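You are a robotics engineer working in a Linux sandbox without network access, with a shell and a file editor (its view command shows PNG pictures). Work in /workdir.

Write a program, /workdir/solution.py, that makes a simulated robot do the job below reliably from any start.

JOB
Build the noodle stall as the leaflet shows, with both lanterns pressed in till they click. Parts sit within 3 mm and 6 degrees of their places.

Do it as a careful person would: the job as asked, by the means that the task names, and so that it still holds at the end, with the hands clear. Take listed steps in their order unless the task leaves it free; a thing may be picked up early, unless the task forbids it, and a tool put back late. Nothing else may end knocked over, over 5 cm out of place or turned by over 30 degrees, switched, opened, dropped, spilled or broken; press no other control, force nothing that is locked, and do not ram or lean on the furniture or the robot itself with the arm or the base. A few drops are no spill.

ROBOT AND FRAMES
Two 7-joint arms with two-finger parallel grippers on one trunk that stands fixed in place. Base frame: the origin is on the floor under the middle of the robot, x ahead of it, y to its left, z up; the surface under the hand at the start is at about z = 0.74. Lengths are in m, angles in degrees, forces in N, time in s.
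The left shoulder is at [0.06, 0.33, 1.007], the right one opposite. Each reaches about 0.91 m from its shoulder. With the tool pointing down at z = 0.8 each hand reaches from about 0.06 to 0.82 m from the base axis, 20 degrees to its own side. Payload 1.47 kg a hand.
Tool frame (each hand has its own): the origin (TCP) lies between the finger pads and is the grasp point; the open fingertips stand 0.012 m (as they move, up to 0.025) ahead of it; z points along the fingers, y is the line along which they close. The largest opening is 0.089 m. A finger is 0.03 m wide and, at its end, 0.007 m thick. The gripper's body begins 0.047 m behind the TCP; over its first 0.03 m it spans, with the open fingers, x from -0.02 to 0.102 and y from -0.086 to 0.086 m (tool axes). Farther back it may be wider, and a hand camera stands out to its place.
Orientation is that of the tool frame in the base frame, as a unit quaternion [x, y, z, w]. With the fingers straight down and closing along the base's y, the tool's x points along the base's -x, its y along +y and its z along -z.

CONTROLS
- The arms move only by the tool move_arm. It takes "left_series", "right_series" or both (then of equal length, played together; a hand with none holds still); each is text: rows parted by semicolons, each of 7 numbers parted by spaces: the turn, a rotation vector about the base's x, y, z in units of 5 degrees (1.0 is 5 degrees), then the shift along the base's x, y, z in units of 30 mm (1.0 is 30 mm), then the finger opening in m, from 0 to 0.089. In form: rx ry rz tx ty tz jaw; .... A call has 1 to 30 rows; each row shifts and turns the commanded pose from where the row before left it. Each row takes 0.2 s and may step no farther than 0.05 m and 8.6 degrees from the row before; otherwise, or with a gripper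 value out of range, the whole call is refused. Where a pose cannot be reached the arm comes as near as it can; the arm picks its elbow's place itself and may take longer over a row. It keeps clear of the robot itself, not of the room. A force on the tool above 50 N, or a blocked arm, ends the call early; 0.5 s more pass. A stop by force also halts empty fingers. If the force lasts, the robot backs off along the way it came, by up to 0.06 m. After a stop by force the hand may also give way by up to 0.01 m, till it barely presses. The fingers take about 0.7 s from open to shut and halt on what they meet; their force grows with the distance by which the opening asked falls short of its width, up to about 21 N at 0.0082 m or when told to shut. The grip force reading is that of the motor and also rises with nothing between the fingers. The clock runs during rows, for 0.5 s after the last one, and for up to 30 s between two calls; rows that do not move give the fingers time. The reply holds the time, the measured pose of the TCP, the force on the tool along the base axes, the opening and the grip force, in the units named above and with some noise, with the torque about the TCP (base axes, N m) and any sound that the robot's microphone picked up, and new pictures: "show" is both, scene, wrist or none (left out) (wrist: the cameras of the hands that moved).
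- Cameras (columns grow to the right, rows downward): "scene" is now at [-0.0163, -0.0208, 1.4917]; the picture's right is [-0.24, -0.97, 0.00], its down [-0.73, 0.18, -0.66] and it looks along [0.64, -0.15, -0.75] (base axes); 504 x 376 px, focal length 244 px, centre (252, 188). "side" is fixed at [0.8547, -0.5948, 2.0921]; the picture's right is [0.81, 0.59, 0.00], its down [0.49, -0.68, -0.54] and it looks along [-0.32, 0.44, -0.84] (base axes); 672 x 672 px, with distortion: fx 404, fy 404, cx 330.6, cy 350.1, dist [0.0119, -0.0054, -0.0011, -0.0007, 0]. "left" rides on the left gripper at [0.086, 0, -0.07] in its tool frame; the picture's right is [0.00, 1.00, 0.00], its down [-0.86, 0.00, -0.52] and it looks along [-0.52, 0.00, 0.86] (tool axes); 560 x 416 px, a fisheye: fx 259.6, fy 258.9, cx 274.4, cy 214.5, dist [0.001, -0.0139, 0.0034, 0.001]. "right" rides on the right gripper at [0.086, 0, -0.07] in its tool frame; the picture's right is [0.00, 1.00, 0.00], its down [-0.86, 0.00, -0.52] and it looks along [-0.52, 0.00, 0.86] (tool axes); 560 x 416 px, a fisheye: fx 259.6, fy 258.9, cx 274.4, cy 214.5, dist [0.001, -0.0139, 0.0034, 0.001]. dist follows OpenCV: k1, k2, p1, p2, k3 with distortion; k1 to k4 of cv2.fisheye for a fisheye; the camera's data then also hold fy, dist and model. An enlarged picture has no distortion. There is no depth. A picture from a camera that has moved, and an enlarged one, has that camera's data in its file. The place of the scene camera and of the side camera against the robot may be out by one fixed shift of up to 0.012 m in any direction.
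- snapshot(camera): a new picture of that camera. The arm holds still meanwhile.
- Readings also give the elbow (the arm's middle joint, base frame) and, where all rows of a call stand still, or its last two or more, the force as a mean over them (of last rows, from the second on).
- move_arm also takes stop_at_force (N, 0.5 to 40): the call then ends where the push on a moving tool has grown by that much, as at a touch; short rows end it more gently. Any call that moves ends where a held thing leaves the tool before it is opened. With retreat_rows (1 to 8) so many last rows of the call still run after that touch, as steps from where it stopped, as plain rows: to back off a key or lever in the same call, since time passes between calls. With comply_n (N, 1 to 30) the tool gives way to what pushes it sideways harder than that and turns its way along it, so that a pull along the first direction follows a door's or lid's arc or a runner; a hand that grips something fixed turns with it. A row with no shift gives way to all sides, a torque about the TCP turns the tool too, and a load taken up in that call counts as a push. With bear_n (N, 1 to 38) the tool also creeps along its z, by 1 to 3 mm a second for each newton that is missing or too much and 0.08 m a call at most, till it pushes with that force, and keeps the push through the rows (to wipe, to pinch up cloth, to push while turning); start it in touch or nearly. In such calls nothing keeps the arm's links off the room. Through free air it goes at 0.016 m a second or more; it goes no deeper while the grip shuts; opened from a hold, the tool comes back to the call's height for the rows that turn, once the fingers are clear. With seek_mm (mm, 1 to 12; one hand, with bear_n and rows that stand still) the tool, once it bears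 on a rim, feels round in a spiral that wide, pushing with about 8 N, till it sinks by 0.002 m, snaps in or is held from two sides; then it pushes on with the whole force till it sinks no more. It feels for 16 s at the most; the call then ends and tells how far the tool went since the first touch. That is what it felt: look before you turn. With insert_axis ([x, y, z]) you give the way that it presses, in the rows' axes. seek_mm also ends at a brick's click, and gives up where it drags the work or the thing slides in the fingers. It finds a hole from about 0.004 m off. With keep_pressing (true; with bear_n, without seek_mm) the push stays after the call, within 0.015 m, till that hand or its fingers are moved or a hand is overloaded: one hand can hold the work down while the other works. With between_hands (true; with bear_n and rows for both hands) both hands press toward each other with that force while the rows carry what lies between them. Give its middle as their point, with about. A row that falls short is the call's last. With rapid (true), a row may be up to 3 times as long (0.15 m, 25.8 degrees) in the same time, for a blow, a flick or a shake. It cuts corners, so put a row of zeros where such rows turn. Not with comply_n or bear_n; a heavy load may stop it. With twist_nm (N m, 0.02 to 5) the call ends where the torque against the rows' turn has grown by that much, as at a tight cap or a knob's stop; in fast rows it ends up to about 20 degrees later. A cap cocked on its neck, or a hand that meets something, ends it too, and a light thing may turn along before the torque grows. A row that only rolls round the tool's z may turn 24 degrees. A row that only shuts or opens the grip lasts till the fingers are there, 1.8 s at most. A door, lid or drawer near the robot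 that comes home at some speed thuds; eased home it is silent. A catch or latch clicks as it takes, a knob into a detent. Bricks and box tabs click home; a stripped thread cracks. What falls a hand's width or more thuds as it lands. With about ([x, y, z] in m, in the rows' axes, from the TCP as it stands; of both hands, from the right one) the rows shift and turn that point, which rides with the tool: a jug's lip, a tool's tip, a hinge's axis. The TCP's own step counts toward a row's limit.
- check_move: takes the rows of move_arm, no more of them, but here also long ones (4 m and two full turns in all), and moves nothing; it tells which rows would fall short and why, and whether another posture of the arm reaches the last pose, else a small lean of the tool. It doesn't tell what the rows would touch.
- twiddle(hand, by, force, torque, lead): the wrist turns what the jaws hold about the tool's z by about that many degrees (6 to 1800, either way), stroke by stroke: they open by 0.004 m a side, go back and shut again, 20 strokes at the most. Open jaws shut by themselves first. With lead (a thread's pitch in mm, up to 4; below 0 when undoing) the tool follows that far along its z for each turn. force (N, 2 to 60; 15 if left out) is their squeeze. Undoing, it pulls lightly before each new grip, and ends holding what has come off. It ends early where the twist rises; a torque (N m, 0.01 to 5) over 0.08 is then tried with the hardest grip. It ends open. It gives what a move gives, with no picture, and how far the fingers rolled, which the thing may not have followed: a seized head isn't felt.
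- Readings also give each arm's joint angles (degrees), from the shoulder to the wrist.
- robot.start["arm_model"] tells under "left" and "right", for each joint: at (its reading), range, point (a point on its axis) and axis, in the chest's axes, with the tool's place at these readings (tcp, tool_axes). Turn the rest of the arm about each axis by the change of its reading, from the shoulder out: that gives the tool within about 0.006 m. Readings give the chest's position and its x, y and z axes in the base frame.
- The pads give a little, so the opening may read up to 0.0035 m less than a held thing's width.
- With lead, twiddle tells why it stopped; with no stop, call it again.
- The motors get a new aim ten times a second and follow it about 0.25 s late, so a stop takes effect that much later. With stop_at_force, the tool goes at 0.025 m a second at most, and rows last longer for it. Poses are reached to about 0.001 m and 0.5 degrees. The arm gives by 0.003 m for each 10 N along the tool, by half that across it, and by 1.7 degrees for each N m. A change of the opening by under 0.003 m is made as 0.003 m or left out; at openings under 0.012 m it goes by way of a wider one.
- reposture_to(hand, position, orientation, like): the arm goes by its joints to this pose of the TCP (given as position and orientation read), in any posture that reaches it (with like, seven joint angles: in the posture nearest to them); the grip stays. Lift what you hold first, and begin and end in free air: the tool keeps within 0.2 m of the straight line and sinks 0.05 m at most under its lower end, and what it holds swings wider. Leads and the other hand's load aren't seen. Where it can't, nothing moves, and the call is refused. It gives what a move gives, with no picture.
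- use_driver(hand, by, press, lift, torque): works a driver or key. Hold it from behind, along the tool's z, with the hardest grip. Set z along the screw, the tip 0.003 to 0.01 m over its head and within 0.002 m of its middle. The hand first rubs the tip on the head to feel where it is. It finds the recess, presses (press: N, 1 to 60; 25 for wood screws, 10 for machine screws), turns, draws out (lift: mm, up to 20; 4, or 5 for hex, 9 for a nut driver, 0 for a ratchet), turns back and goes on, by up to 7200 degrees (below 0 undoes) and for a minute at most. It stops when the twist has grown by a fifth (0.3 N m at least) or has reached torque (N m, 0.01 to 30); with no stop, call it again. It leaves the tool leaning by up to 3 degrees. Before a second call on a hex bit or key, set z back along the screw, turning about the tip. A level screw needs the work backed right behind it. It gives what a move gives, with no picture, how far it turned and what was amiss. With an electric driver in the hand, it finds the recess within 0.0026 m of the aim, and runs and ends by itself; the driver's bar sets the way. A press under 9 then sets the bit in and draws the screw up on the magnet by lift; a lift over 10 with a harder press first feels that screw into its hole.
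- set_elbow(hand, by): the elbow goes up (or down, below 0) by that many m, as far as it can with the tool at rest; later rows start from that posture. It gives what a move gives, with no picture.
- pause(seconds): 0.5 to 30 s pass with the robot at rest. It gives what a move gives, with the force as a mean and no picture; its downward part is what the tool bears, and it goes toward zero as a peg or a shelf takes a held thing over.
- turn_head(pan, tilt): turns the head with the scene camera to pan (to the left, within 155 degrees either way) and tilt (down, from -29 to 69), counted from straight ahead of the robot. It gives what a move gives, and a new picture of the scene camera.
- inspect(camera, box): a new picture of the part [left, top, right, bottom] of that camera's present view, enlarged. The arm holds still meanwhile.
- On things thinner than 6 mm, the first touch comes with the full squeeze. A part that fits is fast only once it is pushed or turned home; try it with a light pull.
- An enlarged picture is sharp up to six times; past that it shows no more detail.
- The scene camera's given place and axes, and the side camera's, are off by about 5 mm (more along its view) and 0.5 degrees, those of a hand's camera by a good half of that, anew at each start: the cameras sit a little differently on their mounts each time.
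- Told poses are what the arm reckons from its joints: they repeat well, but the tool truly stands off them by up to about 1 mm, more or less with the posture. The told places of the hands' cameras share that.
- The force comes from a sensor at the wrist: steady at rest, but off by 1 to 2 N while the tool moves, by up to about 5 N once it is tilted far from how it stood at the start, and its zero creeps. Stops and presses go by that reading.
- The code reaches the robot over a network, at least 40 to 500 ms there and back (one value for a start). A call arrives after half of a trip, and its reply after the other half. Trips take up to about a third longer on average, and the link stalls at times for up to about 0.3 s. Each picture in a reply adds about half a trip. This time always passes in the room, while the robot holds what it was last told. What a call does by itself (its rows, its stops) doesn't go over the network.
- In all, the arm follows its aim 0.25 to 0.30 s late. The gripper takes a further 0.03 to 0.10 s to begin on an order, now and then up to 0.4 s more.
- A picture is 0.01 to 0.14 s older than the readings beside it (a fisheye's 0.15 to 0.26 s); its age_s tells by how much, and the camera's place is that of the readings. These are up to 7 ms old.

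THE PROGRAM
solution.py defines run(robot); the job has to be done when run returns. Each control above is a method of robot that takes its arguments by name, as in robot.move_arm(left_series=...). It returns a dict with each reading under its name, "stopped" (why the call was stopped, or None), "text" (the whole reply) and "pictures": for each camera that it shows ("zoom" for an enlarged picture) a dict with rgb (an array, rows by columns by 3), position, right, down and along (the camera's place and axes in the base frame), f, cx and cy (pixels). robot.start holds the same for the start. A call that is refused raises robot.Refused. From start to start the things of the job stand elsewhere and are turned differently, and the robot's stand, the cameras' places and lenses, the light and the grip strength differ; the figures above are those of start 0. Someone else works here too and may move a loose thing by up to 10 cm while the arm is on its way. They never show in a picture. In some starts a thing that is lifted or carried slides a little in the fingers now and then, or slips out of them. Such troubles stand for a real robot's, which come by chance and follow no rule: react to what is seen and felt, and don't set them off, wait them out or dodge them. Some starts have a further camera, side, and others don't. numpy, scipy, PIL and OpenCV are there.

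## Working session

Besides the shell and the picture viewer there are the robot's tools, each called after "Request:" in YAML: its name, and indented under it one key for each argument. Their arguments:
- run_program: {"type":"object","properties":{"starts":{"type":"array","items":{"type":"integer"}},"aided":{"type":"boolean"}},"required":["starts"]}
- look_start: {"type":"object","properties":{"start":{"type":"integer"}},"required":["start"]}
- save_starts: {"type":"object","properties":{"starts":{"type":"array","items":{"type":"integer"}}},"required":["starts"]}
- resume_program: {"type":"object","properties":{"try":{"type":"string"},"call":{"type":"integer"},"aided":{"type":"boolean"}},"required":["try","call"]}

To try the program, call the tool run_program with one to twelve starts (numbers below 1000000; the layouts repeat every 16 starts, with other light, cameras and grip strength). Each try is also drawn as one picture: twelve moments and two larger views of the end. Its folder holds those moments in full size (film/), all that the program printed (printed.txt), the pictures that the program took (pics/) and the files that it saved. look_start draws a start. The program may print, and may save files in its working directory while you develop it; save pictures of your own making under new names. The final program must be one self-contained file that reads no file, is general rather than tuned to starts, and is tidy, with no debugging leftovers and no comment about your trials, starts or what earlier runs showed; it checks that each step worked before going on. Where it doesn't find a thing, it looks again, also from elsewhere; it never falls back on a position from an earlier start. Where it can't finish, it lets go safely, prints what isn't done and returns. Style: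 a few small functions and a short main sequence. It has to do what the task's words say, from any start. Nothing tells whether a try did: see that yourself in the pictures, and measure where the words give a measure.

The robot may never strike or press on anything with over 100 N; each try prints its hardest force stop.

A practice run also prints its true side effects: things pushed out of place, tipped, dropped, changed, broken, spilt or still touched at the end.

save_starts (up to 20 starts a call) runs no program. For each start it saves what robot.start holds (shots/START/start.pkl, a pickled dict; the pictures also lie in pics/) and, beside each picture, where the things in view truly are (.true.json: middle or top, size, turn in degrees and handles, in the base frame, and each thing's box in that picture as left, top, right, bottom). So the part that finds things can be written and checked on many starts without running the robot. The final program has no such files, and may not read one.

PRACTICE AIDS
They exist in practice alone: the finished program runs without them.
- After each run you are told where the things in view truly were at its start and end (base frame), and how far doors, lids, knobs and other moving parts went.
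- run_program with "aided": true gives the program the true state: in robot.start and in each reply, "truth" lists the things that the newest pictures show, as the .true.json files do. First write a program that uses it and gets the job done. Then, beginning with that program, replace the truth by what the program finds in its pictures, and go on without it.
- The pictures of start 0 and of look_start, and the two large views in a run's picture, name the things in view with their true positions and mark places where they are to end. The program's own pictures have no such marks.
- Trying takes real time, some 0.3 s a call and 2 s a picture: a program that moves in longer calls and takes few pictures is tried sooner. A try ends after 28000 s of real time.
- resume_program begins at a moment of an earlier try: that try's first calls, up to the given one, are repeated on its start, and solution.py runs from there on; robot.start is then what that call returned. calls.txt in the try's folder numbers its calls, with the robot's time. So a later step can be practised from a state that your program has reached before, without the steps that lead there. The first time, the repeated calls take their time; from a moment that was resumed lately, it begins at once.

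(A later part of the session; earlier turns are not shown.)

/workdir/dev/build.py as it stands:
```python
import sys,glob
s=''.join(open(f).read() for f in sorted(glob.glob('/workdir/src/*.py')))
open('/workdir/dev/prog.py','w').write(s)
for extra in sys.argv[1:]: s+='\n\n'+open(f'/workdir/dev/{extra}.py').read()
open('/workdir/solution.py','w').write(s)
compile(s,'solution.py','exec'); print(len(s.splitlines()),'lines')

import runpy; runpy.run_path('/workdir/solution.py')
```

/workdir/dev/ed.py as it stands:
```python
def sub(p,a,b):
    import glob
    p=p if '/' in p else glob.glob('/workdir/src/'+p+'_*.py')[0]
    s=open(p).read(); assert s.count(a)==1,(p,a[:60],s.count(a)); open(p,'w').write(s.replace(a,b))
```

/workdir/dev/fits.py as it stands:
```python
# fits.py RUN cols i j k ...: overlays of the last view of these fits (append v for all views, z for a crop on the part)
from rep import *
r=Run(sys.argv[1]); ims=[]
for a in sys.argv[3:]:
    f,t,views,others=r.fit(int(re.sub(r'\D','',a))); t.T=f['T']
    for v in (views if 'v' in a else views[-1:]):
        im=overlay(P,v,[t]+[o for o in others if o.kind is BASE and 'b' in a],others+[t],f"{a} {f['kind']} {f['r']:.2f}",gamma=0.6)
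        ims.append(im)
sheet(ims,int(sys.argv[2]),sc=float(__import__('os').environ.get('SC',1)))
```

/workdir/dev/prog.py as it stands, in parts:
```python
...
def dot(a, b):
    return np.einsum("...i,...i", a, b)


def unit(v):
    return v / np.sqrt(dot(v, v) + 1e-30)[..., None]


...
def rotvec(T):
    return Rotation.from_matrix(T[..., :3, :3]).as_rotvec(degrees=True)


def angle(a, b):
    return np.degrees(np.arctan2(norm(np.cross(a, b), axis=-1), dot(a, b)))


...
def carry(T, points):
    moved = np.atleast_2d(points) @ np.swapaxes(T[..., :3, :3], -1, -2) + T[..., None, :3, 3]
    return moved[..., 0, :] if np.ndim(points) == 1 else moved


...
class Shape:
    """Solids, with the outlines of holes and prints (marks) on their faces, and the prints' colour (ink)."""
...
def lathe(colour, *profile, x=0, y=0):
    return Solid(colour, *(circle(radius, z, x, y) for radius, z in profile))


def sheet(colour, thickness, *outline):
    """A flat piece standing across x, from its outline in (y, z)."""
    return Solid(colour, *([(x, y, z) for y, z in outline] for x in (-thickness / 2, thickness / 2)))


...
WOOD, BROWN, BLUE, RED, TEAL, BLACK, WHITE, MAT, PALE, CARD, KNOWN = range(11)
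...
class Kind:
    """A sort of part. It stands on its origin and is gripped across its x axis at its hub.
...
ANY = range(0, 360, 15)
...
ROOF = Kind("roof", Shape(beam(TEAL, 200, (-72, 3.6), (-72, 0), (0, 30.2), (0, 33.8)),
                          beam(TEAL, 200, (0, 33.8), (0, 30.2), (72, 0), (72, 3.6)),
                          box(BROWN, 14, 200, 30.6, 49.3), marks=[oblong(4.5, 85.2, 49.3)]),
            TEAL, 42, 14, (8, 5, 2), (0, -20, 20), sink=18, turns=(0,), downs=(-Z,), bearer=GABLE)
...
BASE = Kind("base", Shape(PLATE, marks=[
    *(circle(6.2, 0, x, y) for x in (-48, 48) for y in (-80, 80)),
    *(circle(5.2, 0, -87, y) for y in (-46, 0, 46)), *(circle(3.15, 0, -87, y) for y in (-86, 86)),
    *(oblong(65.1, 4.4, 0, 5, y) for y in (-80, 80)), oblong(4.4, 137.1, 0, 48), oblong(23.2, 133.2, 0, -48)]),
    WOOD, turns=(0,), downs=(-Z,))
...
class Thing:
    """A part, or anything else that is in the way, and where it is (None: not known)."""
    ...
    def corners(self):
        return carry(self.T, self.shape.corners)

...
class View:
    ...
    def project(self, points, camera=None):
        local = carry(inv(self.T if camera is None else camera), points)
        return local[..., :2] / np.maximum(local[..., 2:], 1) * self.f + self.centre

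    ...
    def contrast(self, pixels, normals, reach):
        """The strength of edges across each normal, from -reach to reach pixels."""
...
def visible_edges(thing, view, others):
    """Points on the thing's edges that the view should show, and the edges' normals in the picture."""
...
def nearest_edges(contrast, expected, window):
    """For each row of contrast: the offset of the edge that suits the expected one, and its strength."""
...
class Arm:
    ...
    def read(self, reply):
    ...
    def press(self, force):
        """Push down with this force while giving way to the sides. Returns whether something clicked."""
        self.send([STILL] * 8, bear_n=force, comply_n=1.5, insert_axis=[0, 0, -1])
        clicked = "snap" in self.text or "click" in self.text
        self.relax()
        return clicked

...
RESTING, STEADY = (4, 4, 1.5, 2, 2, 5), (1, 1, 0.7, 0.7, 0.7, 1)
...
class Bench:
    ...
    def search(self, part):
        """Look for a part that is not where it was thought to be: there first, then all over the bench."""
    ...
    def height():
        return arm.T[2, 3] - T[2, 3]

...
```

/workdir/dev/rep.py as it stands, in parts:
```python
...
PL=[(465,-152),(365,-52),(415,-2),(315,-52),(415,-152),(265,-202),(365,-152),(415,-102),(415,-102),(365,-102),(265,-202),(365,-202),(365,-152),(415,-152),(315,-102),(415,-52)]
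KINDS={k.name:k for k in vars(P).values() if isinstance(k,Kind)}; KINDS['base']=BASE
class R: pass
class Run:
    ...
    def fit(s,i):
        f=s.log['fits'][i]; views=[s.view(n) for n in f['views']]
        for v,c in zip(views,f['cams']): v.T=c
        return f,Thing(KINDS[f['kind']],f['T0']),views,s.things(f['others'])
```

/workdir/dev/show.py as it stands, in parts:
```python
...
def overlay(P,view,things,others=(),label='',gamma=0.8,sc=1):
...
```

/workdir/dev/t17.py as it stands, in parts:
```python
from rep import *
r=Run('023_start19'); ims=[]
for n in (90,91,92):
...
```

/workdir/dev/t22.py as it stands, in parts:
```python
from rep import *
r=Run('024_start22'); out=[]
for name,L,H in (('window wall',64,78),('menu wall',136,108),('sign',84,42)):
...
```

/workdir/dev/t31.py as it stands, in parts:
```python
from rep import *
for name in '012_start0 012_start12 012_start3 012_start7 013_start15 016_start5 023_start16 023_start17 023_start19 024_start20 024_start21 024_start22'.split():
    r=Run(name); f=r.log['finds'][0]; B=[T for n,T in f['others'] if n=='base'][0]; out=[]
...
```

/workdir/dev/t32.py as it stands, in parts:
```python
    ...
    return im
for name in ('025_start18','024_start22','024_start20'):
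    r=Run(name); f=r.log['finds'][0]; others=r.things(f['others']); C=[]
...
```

```bash
cd /workdir/dev; cat > t44.py <<'E'
from rep import *
ims=[]
for name,i in (('024_start20',813),('031_start45',269),('031_start47',339),('026_start24',306)):
    r=Run(name); f,t,views,others=r.fit(i); t.T=f['T']; v=views[0]
    im=overlay(P,v,[t],others+[t],f"{name} {f['r']:.2f}",gamma=0.5,sc=1.4); ims.append(im)
sheet(ims,2)
E
python3 t44.py
```

```text
(no output)
```

View /workdir/v.png

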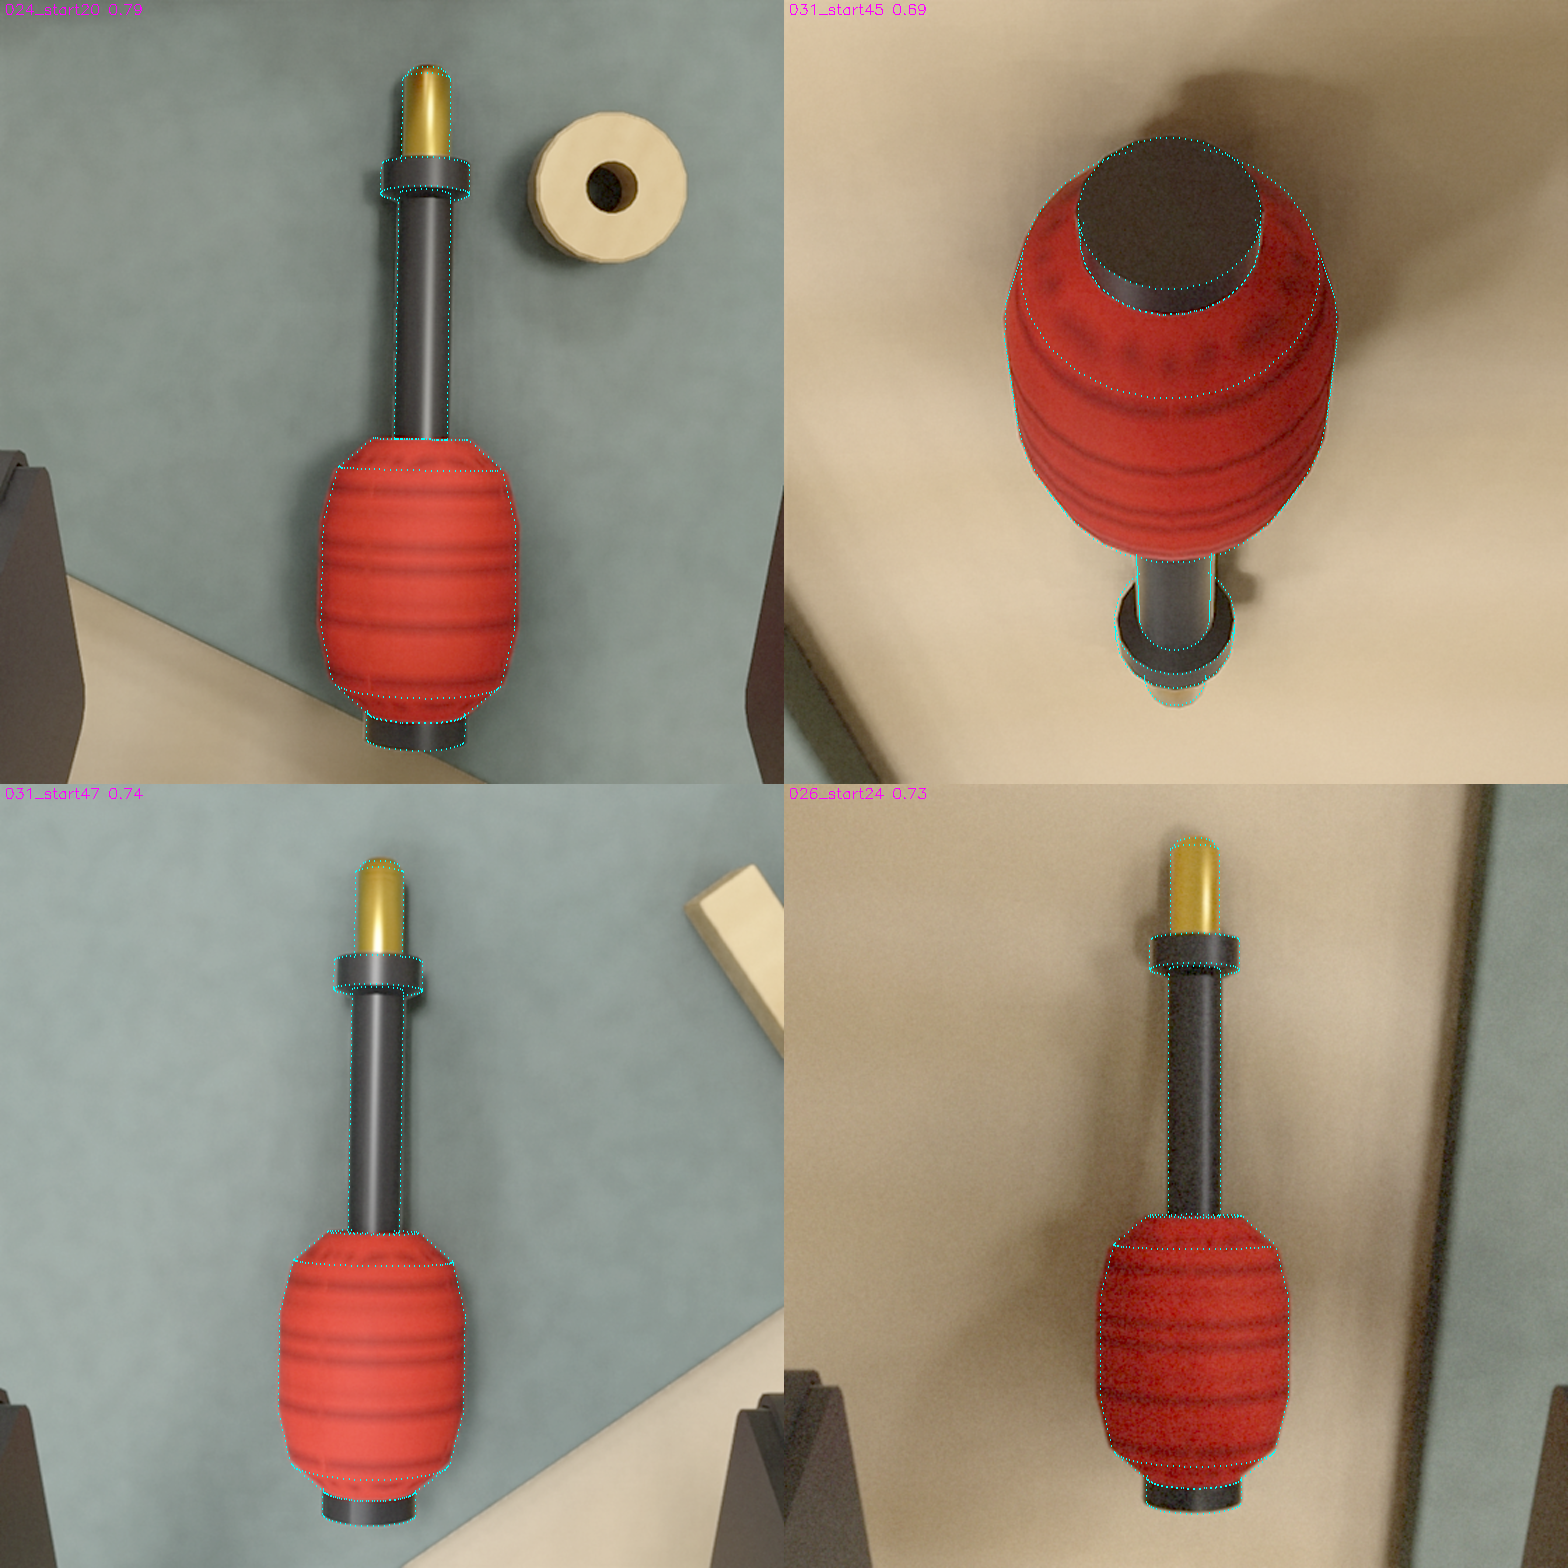

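```bash
cd /workdir/dev; cat > t45.py <<'E'
from rep import *
import glob,os
from scipy.optimize import minimize
S=[]
for name,ids in {'023_start16':[320,344,342],'023_start17':[292,242],'023_start19':[254,255,256],'024_start20':[813,836,837],'024_start22':[559,577,578],'025_start18':[355],'026_start24':[293,306],'026_start26':[298,315],'026_start27':[301],'031_start44':[310,314],'031_start45':[269,291],'031_start46':[292,313],'031_start47':[309,335,339]}.items():
    r=Run(name)
    for i in ids:
        f,t,views,others=r.fit(i); B=[T for n,T in f['others'] if n=='base'][0]
        S.append([name,i,f['T'],views,others,B])
def model(p):
    rp,rc,zc,rs,z0,r0,z1,r1,z2,r2,z3,z4,r4,z5,r5,rk,z6=p
    return Kind('lantern',Shape(lathe(WOOD,(rp-0.8,0),(rp,1),(rp,12)),lathe(BLACK,(rc,12),(rc,zc)),lathe(BLACK,(rs,zc),(rs,z0)),lathe(BLACK,(rk,z5),(rk,z6)),
        lathe(RED,(r0,z0),(r1,z1),(r2,z2),(r2,z3),(r4,z4),(r5,z5))),RED,61.5,23,turns=ANY,downs=(X,))
p=np.array([3,5.5,15.5,3.2,45.5,5.8,49,9.9,55.5,11.5,67.5,74,9.9,77.5,5.8,5.8,80.5])
def report(K):
    rows=[];zs=[]
    for s in S:
        t=Thing(K,s[2]); sup=fit(t,s[3],s[4],STEADY); sup=fit(t,s[3],s[4],STEADY); s[2]=t.T; v=s[3][0]
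        h=carry(inv(s[5]),t.hub)[2]; al=angle(v.T[:3,3]-t.hub,t.T[:3,2]); zs.append((h-(-6.3 if h>-9 else -15.3),sup,al))
        pts,n=visible_edges(t,v,s[4]); px=v.project(pts); off,st=nearest_edges(v.contrast(px,n,5),0*px[:,0],2.5)
        loc=carry(inv(t.T),pts); rad=unit(loc*(1,1,0))
        jr=dot(v.project(carry(t.T,loc+rad*.1))-px,n)*10; jz=dot(v.project(carry(t.T,loc+Z*.1))-px,n)*10
        rows.append(np.c_[norm(loc[:,:2],axis=1),loc[:,2],jr,jz,off,st])
    R=np.concatenate(rows); zs=np.array(zs); print('z err',zs[:,0].round(1),'mean',zs[:,0].mean().round(2),'end-on',zs[zs[:,2]<50,0].round(1),'support',zs[:,1].mean().round(3))
    return R[R[:,5]>0.3]
R=report(model(p))
side=np.abs(R[:,2])>2.5*np.abs(R[:,3])
for a,b in [(1.5,11.5),(12.1,15.4),(16,45),(45.6,48.9),(49.1,52),(52,55.4),(55.6,59),(59,64),(64,67.4),(67.6,71),(71,73.9),(74.1,77.4),(77.6,80.4)]:
    m=side&(R[:,1]>a)&(R[:,1]<b)
    if m.sum()>5: print('side',a,b,m.sum(),np.percentile(R[m,4]/R[m,2],[25,50,75]).round(2))
for r,z in sorted({(round(a,1),round(b,1)) for s in model(p).shape.solids for a,b in zip(norm(s.corners[:,:2],axis=1),s.corners[:,2])},key=lambda e:e[1]):
    m=(np.abs(R[:,1]-z)<0.06)&(np.abs(R[:,0]-r)<0.11)
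    if m.sum()>20:
        A,y=R[m,2:4],R[m,4]; w=np.ones(len(y))
        for _ in range(8): x=np.linalg.lstsq(A*w[:,None],y*w,rcond=None)[0]; w=1/np.sqrt(1+((y-A@x)/0.5)**2)
        print('ring',r,z,m.sum(),x.round(2),np.median(np.abs(y-A@x)).round(2))
pickle.dump([(s[0],s[1]) for s in S],open('/tmp/lan.pkl','wb'))
E
python3 t45.py
```

```text
z err [ 0.4  0.9  0.9  0.3 -0.7  0.   0.3  0.3  1.6  5.6  0.7  2.7  2.2  1.9  4.2  3.   2.2  1.2  0.9  2.4  1.1  1.4  4.3  2.7  2.1  1.3  1.6  0.2  1.2] mean 1.62 end-on [5.6 4.2 4.3] support 0.656
side 1.5 11.5 652 [-0.16 -0.06 -0.  ]
side 12.1 15.4 296 [-0.26 -0.16 -0.08]
side 16 45 2383 [0.   0.06 0.15]
side 49.1 52 272 [0.1  0.3  0.44]
side 52 55.4 320 [0.14 0.34 0.46]
side 55.6 59 312 [0.03 0.33 0.46]
side 59 64 454 [0.03 0.34 0.46]
side 64 67.4 314 [0.01 0.32 0.45]
side 67.6 71 317 [0.07 0.27 0.43]
side 71 73.9 272 [0.08 0.23 0.37]
side 77.6 80.4 228 [-0.01  0.08  0.27]
ring 2.2 0.0 247 [-0.36 -0.12] 0.64
ring 3.0 1.0 341 [0.07 0.06] 1.1
ring 5.5 12.0 807 [-0.03 -0.02] 0.29
ring 3.0 12.0 106 [ 0.07 -0.07] 0.41
ring 3.2 15.5 336 [-0.03 -0.16] 1.13
ring 5.5 15.5 1144 [-0.1   0.23] 0.68
ring 5.8 45.5 806 [0.03 0.03] 0.35
ring 3.2 45.5 330 [ 0.19 -0.01] 0.34
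ring 9.9 49.0 1284 [-0.1  -0.14] 1.02
ring 11.5 55.5 121 [ 0.05 -0.14] 1.06
ring 11.5 67.5 122 [-0.04  1.08] 0.91
ring 9.9 74.0 1266 [-0.09  0.16] 1.22
ring 5.8 77.5 1472 [ 0.04 -0.  ] 0.18
ring 5.8 80.5 1011 [ 0.05 -0.03] 0.31
```

```bash
cd /workdir/dev; python3 - <<'E'
s=open('t45.py').read()
i=s.index('def model'); j=s.index('def report')
s=s[:i]+'''def model(p):
    return Kind("lantern", Shape(lathe(WOOD, (2, 0), (3, 1.2), (3, 12)), lathe(BLACK, (5.5, 12), (5.5, 16)),
                                lathe(BLACK, (3.25, 16), (3.25, 46)), lathe(BLACK, (6, 78), (6, 81)),
                                lathe(RED, (6, 46), (9.9, 49.1), (10.5, 50.2), (12, 56), (12, 68), (10.5, 73.8), (9.9, 74.9), (6, 78))),RED,62,24,turns=ANY,downs=(X,))
p=0
print(carry(model(0).rests[0],62*Z))
'''+s[j:].replace('-6.3','-5.8').replace('-15.3','-14.8').replace('[(1.5,11.5),(12.1,15.4),(16,45),(45.6,48.9),(49.1,52),(52,55.4),(55.6,59),(59,64),(64,67.4),(67.6,71),(71,73.9),(74.1,77.4),(77.6,80.4)]','[(1.5,11.5),(12.1,15.9),(16.1,45),(46.1,49),(50.3,53),(53,55.9),(56.1,62),(62,67.9),(68.1,71),(71,73.7),(75,77.9),(78.1,80.9)]')
open('t45.py','w').write(s)
E
python3 t45.py
```

```text
[ 0.    0.   12.64]
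z err [-1.2 -0.6 -0.7 -1.  -2.7 -1.3 -2.2 -1.3  0.2  1.7 -0.6  0.7  0.4  0.3  0.5  1.5  0.2 -0.4 -0.5  1.  -1.3 -0.2  0.6  0.8 -0.1 -0.1 -0.2 -1.2 -0. ] mean -0.27 end-on [1.7 0.5 0.6] support 0.815
side 1.5 11.5 649 [-0.15 -0.04  0.02]
side 12.1 15.9 327 [-0.21 -0.13 -0.05]
side 16.1 45 2343 [-0.02  0.05  0.14]
side 50.3 53 251 [-0.02  0.02  0.09]
side 53 55.9 271 [-0.04 -0.    0.05]
side 56.1 62 529 [-0.08 -0.03  0.01]
side 62 67.9 538 [-0.09 -0.04 -0.  ]
side 68.1 71 268 [-0.1  -0.02  0.02]
side 71 73.7 254 [-0.07 -0.    0.03]
side 78.1 80.9 218 [-0.08  0.01  0.09]
ring 2.0 0.0 216 [-0.24 -0.2 ] 0.33
ring 3.0 1.2 323 [-0.04 -0.08] 0.76
ring 5.5 12.0 798 [-0.    0.08] 0.32
ring 3.0 12.0 114 [0.06 0.01] 0.31
ring 5.5 16.0 1114 [-0.03 -0.07] 0.48
ring 3.2 16.0 359 [-0.11 -0.13] 1.85
ring 3.3 16.0 359 [-0.11 -0.13] 1.85
ring 3.3 46.0 327 [ 0.25 -0.08] 0.41
ring 6.0 46.0 864 [ 0.   -0.05] 0.3
ring 3.2 46.0 327 [ 0.25 -0.08] 0.41
ring 9.9 49.1 194 [0.47 0.71] 0.53
ring 10.5 50.2 198 [-0.1  -0.41] 0.47
ring 12.0 56.0 126 [-0.03 -0.03] 0.56
ring 12.0 68.0 133 [-0.08  0.4 ] 0.42
ring 10.5 73.8 120 [ 0.11 -0.07] 0.41
ring 9.9 74.9 300 [ 0.57 -0.82] 0.61
ring 6.0 78.0 1480 [0.05 0.01] 0.21
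ring 6.0 81.0 1032 [0.06 0.  ] 0.26
```

```bash
cd /workdir/dev; python3 - <<'E'
from ed import sub
sub('b','''LANTERN = Kind("lantern", Shape(lathe(WOOD, (2.2, 0), (3, 1), (3, 12)), lathe(BLACK, (5.5, 12), (5.5, 15.5)),
                                lathe(BLACK, (3.2, 15.5), (3.2, 45.5)), lathe(BLACK, (5.8, 77.5), (5.8, 80.5)),
                                lathe(RED, (5.8, 45.5), (9.9, 49), (11.5, 55.5), (11.5, 67.5), (9.9, 74), (5.8, 77.5))),
               RED, 61.5, 23,''','''LANTERN = Kind("lantern", Shape(lathe(WOOD, (2, 0), (3, 1.2), (3, 12)), lathe(BLACK, (5.5, 12), (5.5, 16)),
                                lathe(BLACK, (3.25, 16), (3.25, 46)), lathe(BLACK, (6, 78), (6, 81)),
                                lathe(RED, (6, 46), (9.9, 49.1), (10.5, 50.2), (11.95, 56), (11.95, 68),
                                      (10.5, 73.8), (9.9, 74.9), (6, 78))),
               RED, 62, 24,''')
sub('g','return height() < 4 and (arm.press(25)','return height() < 6.5 and (arm.press(25)')
E
python3 build.py debug;  SC=0.75 python3 fits.py 031_start46 4 417v 422v
```

```text
1894 linesTraceback (most recent call last):
  File "/workdir/dev/fits.py", line 5, in <module>
    f,t,views,others=r.fit(int(re.sub(r'\D','',a))); t.T=f['T']
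                     ~~~~~^^^^^^^^^^^^^^^^^^^^^^^^^
  File "/workdir/dev/rep.py", line 21, in fit
    return f,Thing(KINDS[f['kind']],f['T0']),views,s.things(f['others'])
                                                   ~~~~~~~~^^^^^^^^^^^^^
  File "/workdir/dev/rep.py", line 17, in things
    def things(s,L): return [Thing(KINDS[n],T) for n,T in L]
                                   ~~~~~^^^
KeyError: 'hand'
```

View /workdir/v.png

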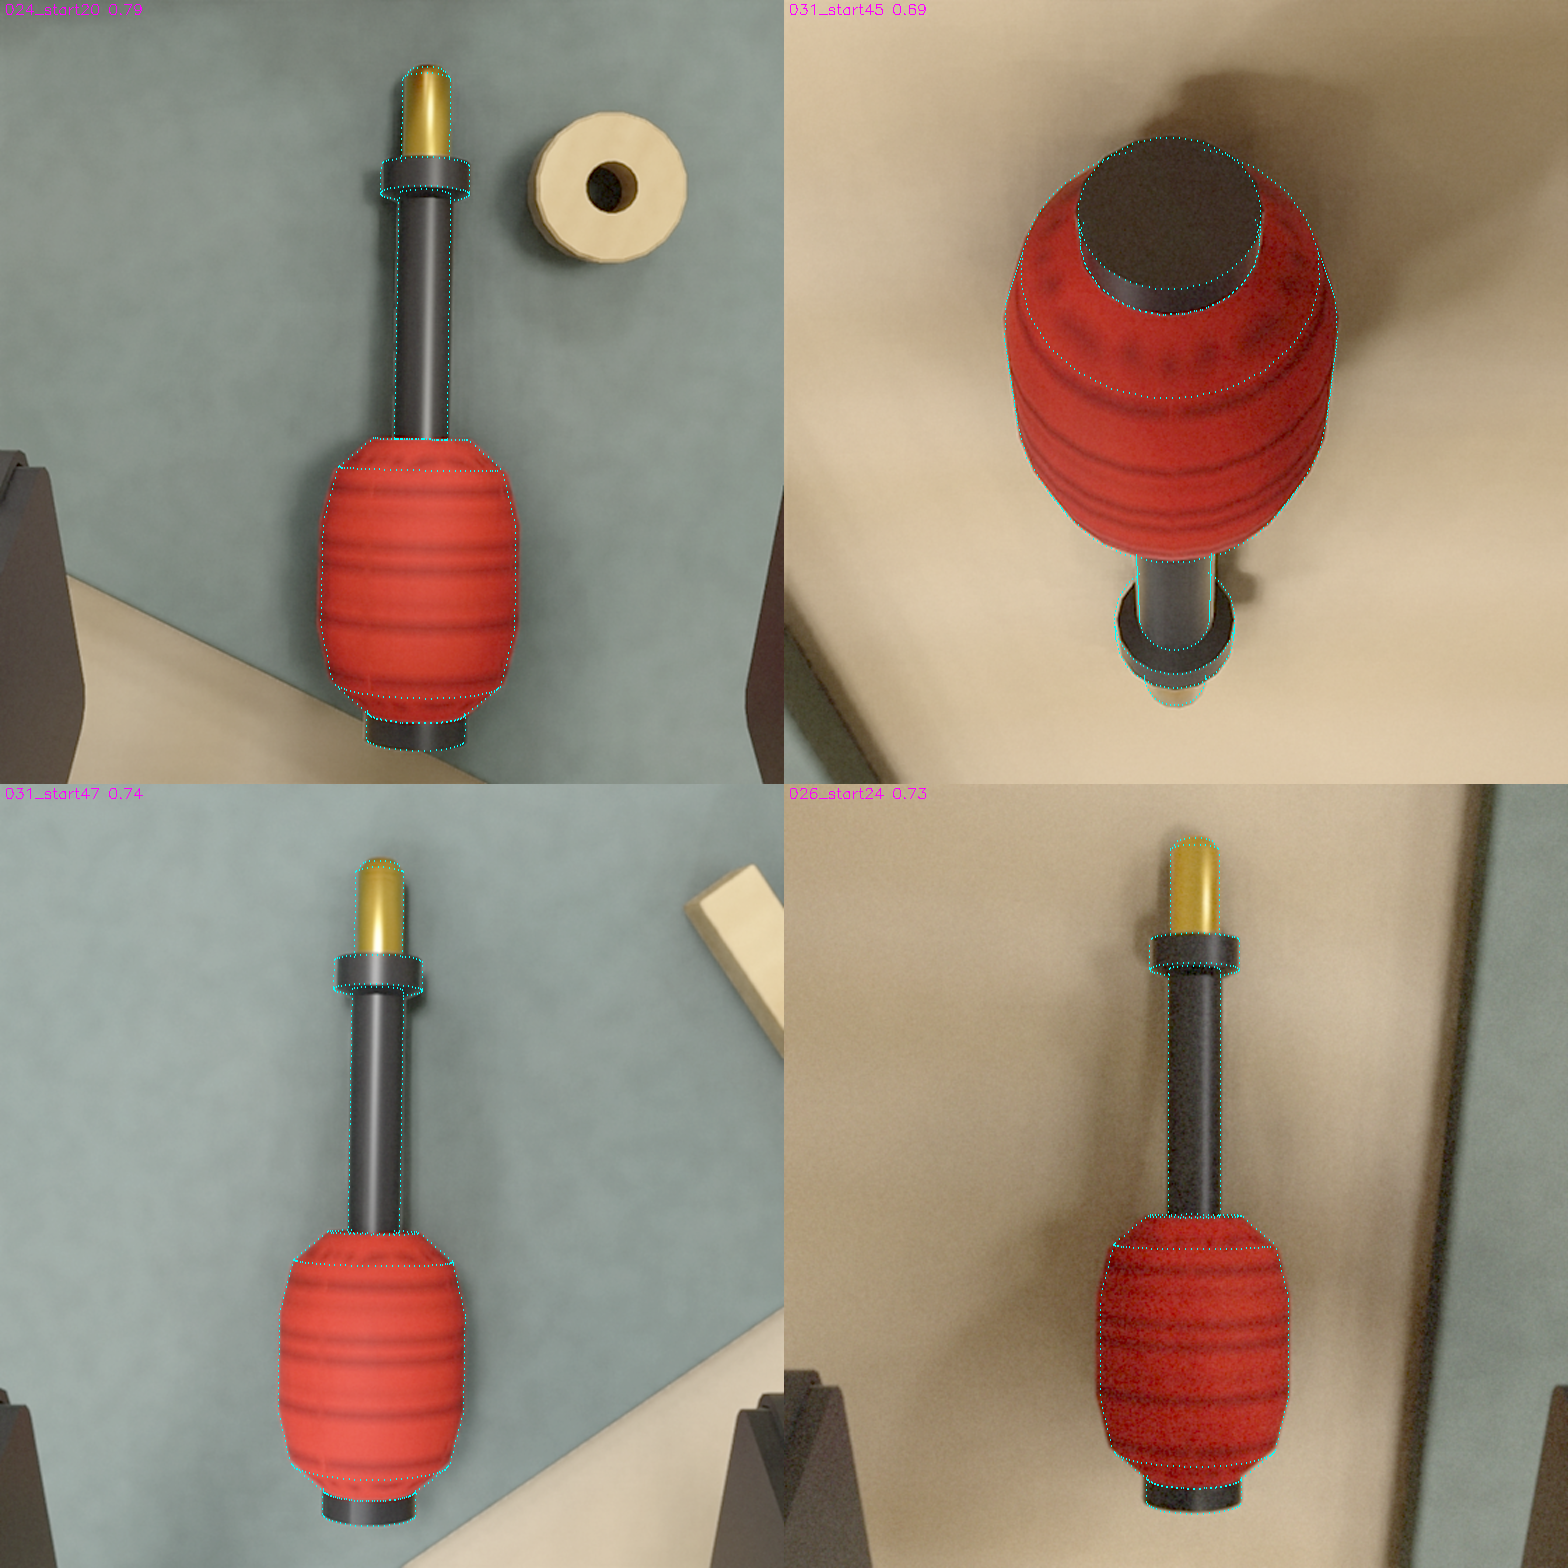

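```bash
cd /workdir/dev; sed -i "s/KINDS\['base'\]=BASE/KINDS['base']=BASE; KINDS['hand']=gripper(10,10)/" rep.py;  SC=0.7 python3 fits.py 031_start46 4 417v 422v && echo ok
```

```text
ok
```

View /workdir/v.png

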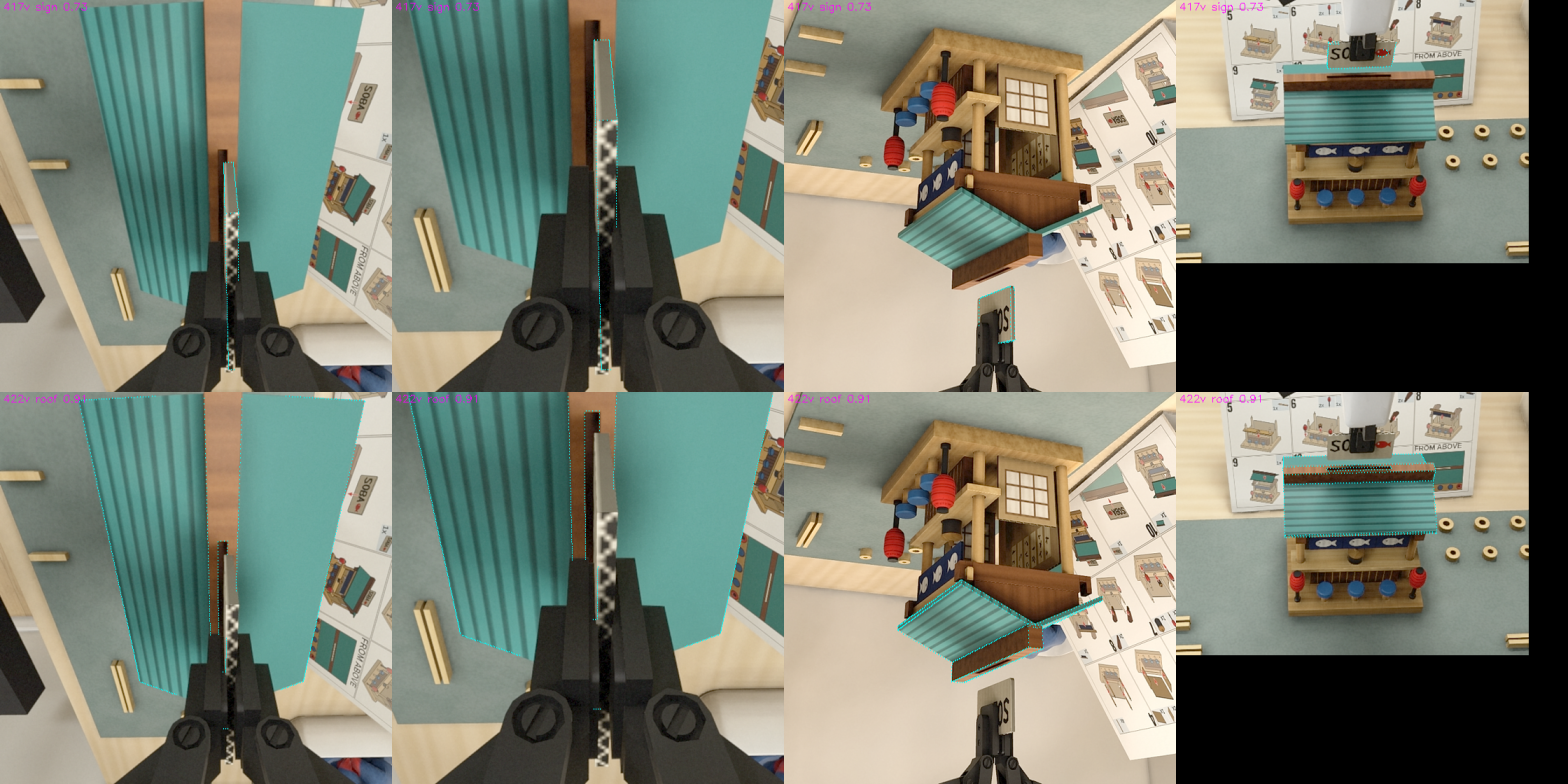

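```bash
cd /workdir/dev; cat > t46.py <<'E'
from rep import *
r=Run('031_start46'); ims=[]
for i,j in ((431,432),(451,452)):
    f,t,views,others=r.fit(i); t.T=f['T']; roof=Thing(ROOF,r.log['fits'][j]['T']); print(r.log['fits'][j]['kind'])
    B=[o for o in others if o.kind is BASE][0].T
    for v in views[1:]:
        c=v.project(carry(t.T,(0,0,5)))
        sc=1.5 if v is views[1] else 4
        im=overlay(P,v,[t,roof],[t,roof],'',gamma=0.6,sc=sc); c=(c*sc).astype(int)
        im=np.pad(im,((400,400),(400,400),(0,0)))
        if v is views[1]: c[1]-=130
        ims.append(im[c[1]+150:c[1]+650,c[0]+150:c[0]+650])
    for name,th,sp in (('sign',t,(1,1,1,.5,.5,.5)),('roof',roof,(1,1,1,.5,.5,.5))):
        for vs in ([0,1],[2,3],[3]):
            u=Thing(th.kind,th.T); s=fit(u,[views[k] for k in vs],[t] if th is roof else [],sp); print(name,vs,f'{s:.2f}',carry(inv(B)@u.T,(0,0,0 if th is t else 49.3)),rotvec(inv(B)@u.T))
sheet(ims,3)
E
python3 t46.py
```

```text
roof
sign [0, 1] 0.63 [  0.61   1.62 191.19] [-0.41  0.13 -0.24]
sign [2, 3] 0.82 [ -0.51   2.16 191.37] [-0.45  0.25 -1.13]
sign [3] 0.87 [  0.06   2.23 190.83] [-0.32  0.3  -0.82]
roof [0, 1] 0.95 [  0.66   1.07 182.21] [-0.2   0.06 -0.02]
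roof [2, 3] 0.93 [  0.72   1.3  182.43] [-0.03 -0.06  0.04]
roof [3] 0.90 [  1.21   1.17 182.16] [0.06 0.48 0.15]
roof
sign [0, 1] 0.63 [  0.81   1.47 191.85] [-0.75  0.07 -0.28]
sign [2, 3] 0.89 [ -0.34   1.93 191.48] [-0.97  0.16 -1.08]
sign [3] 0.91 [  0.3    1.92 191.  ] [-1.02  0.24 -0.73]
roof [0, 1] 0.94 [  0.59   1.27 182.73] [-0.24  0.03 -0.12]
roof [2, 3] 0.92 [  0.54   1.49 182.41] [ 0.   -0.04 -0.07]
roof [3] 0.89 [  1.1    1.37 182.08] [0.1  0.51 0.07]
```

View /workdir/v.png

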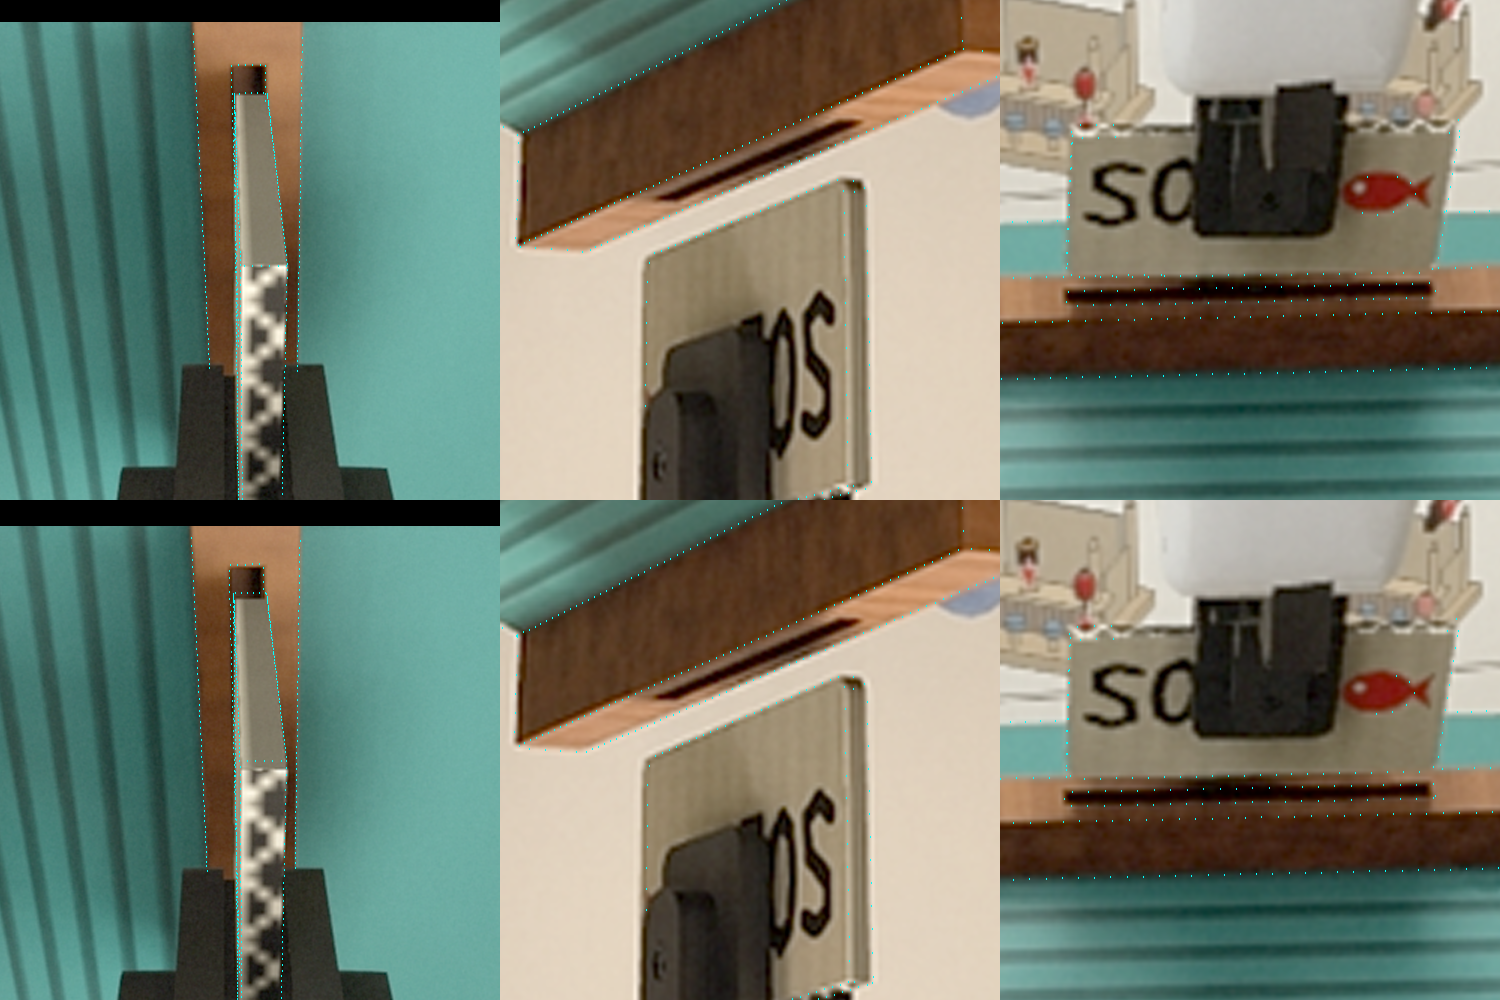

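```bash
cd /workdir/runs; cat > ../dev/att.py <<'E'
import sys,glob,re,collections
D=collections.defaultdict(list)
for pat in sys.argv[1:]:
  for f in sorted(glob.glob(f'/workdir/runs/{pat}*/debug.txt')):
    k=None
    for l in open(f):
        m=re.search(r'STEP ([a-z ]+) \[',l)
        if m: k=m[1]; s=''
        elif k:
            if re.search(r'lower (16|18|19|21|27|93)\.0 F6',l) and 'hit' in l: s+='l'
            elif ' seek (' in l: s+='s'
            elif ' press (7' in l: s+='p'
            elif 'TROUBLE' in l: s+='T'
            elif 'DONE' in l: D[k].append(s); k=None
for k,v in D.items(): print(k,dict(collections.Counter(v)))
E
python3 ../dev/att.py 023 024 025 026 031
```

```text
counter block {'l': 14, 'lp': 1, 'Tl': 1}
stool {'l': 39, 'lp': 4, 'Tl': 2, 'll': 1}
menu wall {'l': 8, 'lps': 5, 'lplpl': 1, 'lpsl': 1, 'lp': 1}
window wall {'lpsll': 1, 'lps': 2, 'l': 23, 'Tlplps': 1, 'lplplplplp': 1, 'lplplplplplpTlp': 1}
post {'l': 62, 'lpsl': 1}
counter plank {'lplplplplpTlplpl': 1, 'l': 11, 'lpl': 1}
pot {'l': 14}
lantern {'l': 20, 'll': 1, 'TTl': 1, 'lplpTll': 1}
gable beam {'l': 21, 'lplpslplpslplpsTlplp': 1, 'lplp': 1, 'lpl': 1}
roof {'Tlplpl': 1, 'l': 8, 'lp': 1, 'lplplpl': 1, 'Tl': 1}
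sign {'TTl': 1, 'lp': 3, 'l': 6, 'lplpslplpslplpsTl': 1}
curtain {'l': 11}
```

```bash
cd /workdir/runs; for k in roof sign curtain "gable beam" pot "counter plank"; do echo "== $k"; grep -h "DONE $k" 024*/debug.txt 025*/debug.txt 026*/debug.txt 031*/debug.txt | sed 's/.*foot//' | tr -s ' ' | sed 's/ rot.*//' | tr '\n' ' '; echo; done
```

```text
== roof
 [ 0.35 -0.37 0.14]  [ 0.22 -0.5 0.02]  [0.4 0.73 2.25]  [ 0.55 0.27 -0.67]  [1.24 0.48 0.46]  [ 0.22 -0.34 0.13]  [0.35 0.68 0.15]  [1.15 0.05 0.19]  [ 0.33 -0.08 0.76]  [0.91 0.64 0.01]  [0.69 0.81 0.59] 
== sign
 [ 0.39 -0.29 1.35]  [-0.13 -0.17 0.14]  [ 0.59 -0.41 1.32]  [1.05 3.78 1.08]  [0.23 1.14 1.02]  [0.52 0.08 0.73]  [ 0.33 -0.31 1.13]  [-0.08 -0.61 1.19]  [0. 2.59 0.65]  [1.03 1.1 1.02] 
== curtain
 [ 1.31 -0.02 0.71]  [0.76 0.48 0.53]  [1.05 0.28 0.11]  [0.95 0.31 0.29]  [0.57 0.52 0.43]  [ 0.5 -0.18 0.78]  [0.46 0.37 0.18]  [1.1 0.24 0.62]  [ 0.96 -0.16 0.82]  [ 0.86 -0.64 0.32]  [0.91 0.42 0.65] 
== gable beam
 [ 0.37 -0.11 0.15]  [0.04 0.35 0.13]  [-0.48 0.17 0.26]  [-0.29 0. 0.14]  [-0.12 0.02 0.15]  [ 0.38 0.28 -0.04]  [-0.53 0.27 0.79]  [-0.04 -0.19 0.23]  [0.19 0.08 0.69]  [-0.44 0.7 0.31]  [0.29 0.21 0.02]  [ 0.04 -0.2 0.12]  [-0. 0.43 0.25]  [-0.01 -0.42 0.12]  [-0.27 -0.33 0.37]  [0.03 0.48 0.17]  [-0.25 0.54 0.24]  [-0.02 0.13 0.3 ]  [0.2 0.24 0.27]  [ 0.51 -0.41 0.11]  [ 0.03 -0.03 0.35]  [-0.02 0.25 0.23] 
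== pot
 [1.19 1.46 0.48]  [-0.5 0.5 -0.04]  [0.37 0.54 0.27]  [1.3 1.51 0.22]  [0.86 0.23 0.54]  [0.85 0.33 0.32]  [1.16 1.06 0.32]  [0.54 2.12 1.84]  [1.67 1.77 0.51]  [ 1.02 -0.2 0.22]  [-0.27 -1.27 0.34] 
== counter plank
 [ 0.45 0.14 -0.14]  [ 0.11 0. -0.13]  [0.4 0.73 0.04]  [ 0.07 0.35 -0.05]  [ 0.04 -0.62 -0.21]  [ 0.28 -0.21 -0.08]  [ 0.17 0.3 -0.05]  [ 1. 0.8 -0.04]  [ 0.32 -0.09 -0.14]  [-0.56 -0.4 -0.07] 
```

```bash
cd /workdir/runs; grep -l "DONE sign foot \[1.05 3.78" */debug.txt; sed -n '/STEP roof/,$p' 026_start24/debug.txt | grep -v "fit#.* base" | cut -c1-150
```

```text
026_start25/debug.txt
[1057|723] STEP roof [ -0.   0. 133.] tilt 0.0 yaw -0.0
[1063|726]   fit#391 roof [279] 0.90 moved [-0.3 -0.1 -0.6] [-0.   0.5  0.2]
[1071|731]     shut right 14.0 [  4.9 265.5  41.9] tilt 29.9 yaw -90.3 roll 99 f [ 0.4 -0.4  0.5]
[1079|734]       joints right [ 31.  22. -25.  91.  42.  70.  83.]
[1079|738]   fit#398 roof [282, 283] 0.90 moved [-1.4  1.   1.3] [ 0.4 -0.5 -0. ]
[1079|738]   fit#399 roof [280, 281, 282, 283] 0.75 moved [ 1.  -0.5 -1.2] [0.1 0.2 0. ]
[1079|738]   fit#400 roof [282, 283] 0.90 moved [-1.4  1.   1.3] [ 0.4 -0.5 -0.1]
[1079|738]   fit#401 roof [280, 281, 282, 283] 0.75 moved [ 1.  -0.5 -1.2] [0.1 0.2 0. ]
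[1079|738]   fit#402 gable beam [280, 281, 282, 283] 0.68 moved [-1.4  0.2 -0.3] [ 0.4  0.  -0.1]
[1079|738]   sight foot [-0.5  -0.13 31.25] rot [-0.06 -0.    0.3 ] | seat [0.16 0.15 0.36]
[1092|743]     lower 27.0 F6: went 24.9 hit False f [ 0.  -0.9  3.2] [  0.6   0.9 132.2] tilt 0.2 yaw -0.7
[1092|747]   fit#407 roof [284, 285, 286, 287] 0.74 moved [-0.4 -0.6  0.6] [0.3 0.4 0.4]
[1092|747]   fit#409 roof [286, 287] 0.90 moved [-1.3 -0.2  1.6] [0.2 0.  0.3]
[1092|747]   fit#410 roof [284, 285, 286, 287] 0.74 moved [ 0.8 -0.6 -0.9] [-0.1  0.5  0.2]
[1092|747]   fit#411 roof [286, 287] 0.90 moved [-1.3 -0.2  1.6] [0.2 0.  0.3]
[1092|747]   fit#412 roof [284, 285, 286, 287] 0.74 moved [ 0.8 -0.6 -0.9] [-0.1  0.5  0.2]
[1092|747]   sight foot [-0.16  0.39 -0.9 ] rot [ 0.21  0.23 -0.02] | seat [0.27 0.22 0.52]
[1097|749]       off by [ 0.18 -1.02 -2.15] [31.0, 22.7, -24.7, 92.6, 42.5, 68.1, 81.8]
[1099|755]   DONE roof foot [ 0.55  0.27 -0.67] rot [-0.3   0.13 -0.17]
[1099|755] STEP sign [ -0.    0.  173.3] tilt 0.0 yaw -0.0
[1109|758]       off by [1.38 0.59 1.07] [53.0, 38.9, 4.0, 83.0, -3.1, 58.3, -32.5]
[1109|759]   fit#419 sign [292] 0.93 moved [ 0.4  0.5 -1. ] [ 0.2  0.1 -0.1]
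[1117|764]     shut right 3.8 [-210.2  299.8   25.6] tilt 0.1 yaw 89.6 roll -32 f [ 0.5 -0.7 -0.6]
[1125|767]       joints right [ 24.  27.  -4.  74.   1.  79. -69.]
[1125|771]   fit#424 sign [293, 294, 295, 296] 0.86 moved [-0.4  0.8  2.4] [ 0.1 -0.2  0.1]
[1125|771]   fit#426 roof [293, 294, 295, 296] 0.72 moved [-0.1 -0.8 -0.4] [0.8 0.1 0. ]
[1125|771]   sight foot [-1.57  0.69 26.92] rot [-0.02 -0.2   0.23] | seat [ 0.56 -0.28 -1.03]
[1135|776]     lower 18.0 F6: went 12.3 hit True f [-0.3 -1.   0. ] [  1.2   0.1 174.3] tilt 0.3 yaw -0.5
[1140|780]       relax from f [-1.  -1.1  7. ] went [-1.8 -0.8  0.1] [-0.08  0.24 -0.  ]
[1140|780]     press (7,) went [-0.6 -0.3  0. ] f [-0.1 -0.9  0. ] [  0.7  -0.2 174.3] tilt 0.4 yaw -0.5
[1140|784]   fit#430 sign [297, 298, 299, 300] 0.82 moved [ 0.2 -0.7  0.2] [-0.   0.3  0.1]
[1140|784]   fit#432 roof [297, 298, 299, 300] 0.71 moved [ 0.2 -0.6 -0.5] [ 0.2 -0.1  0. ]
[1140|784]   sight foot [-0.04 -0.16  2.77] rot [ 0.31 -0.18 -0.26] | seat [ 0.81 -0.84 -1.49]
[1147|792]   fit#436 sign [301, 302, 303, 304] 0.90 moved [-0.   0.6  0. ] [-0.   0.3 -0.1]
[1147|792]   DONE sign foot [ 0.59 -0.41  1.32] rot [ 0.27  0.08 -0.45]
[1160|797] end 1591s real
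```

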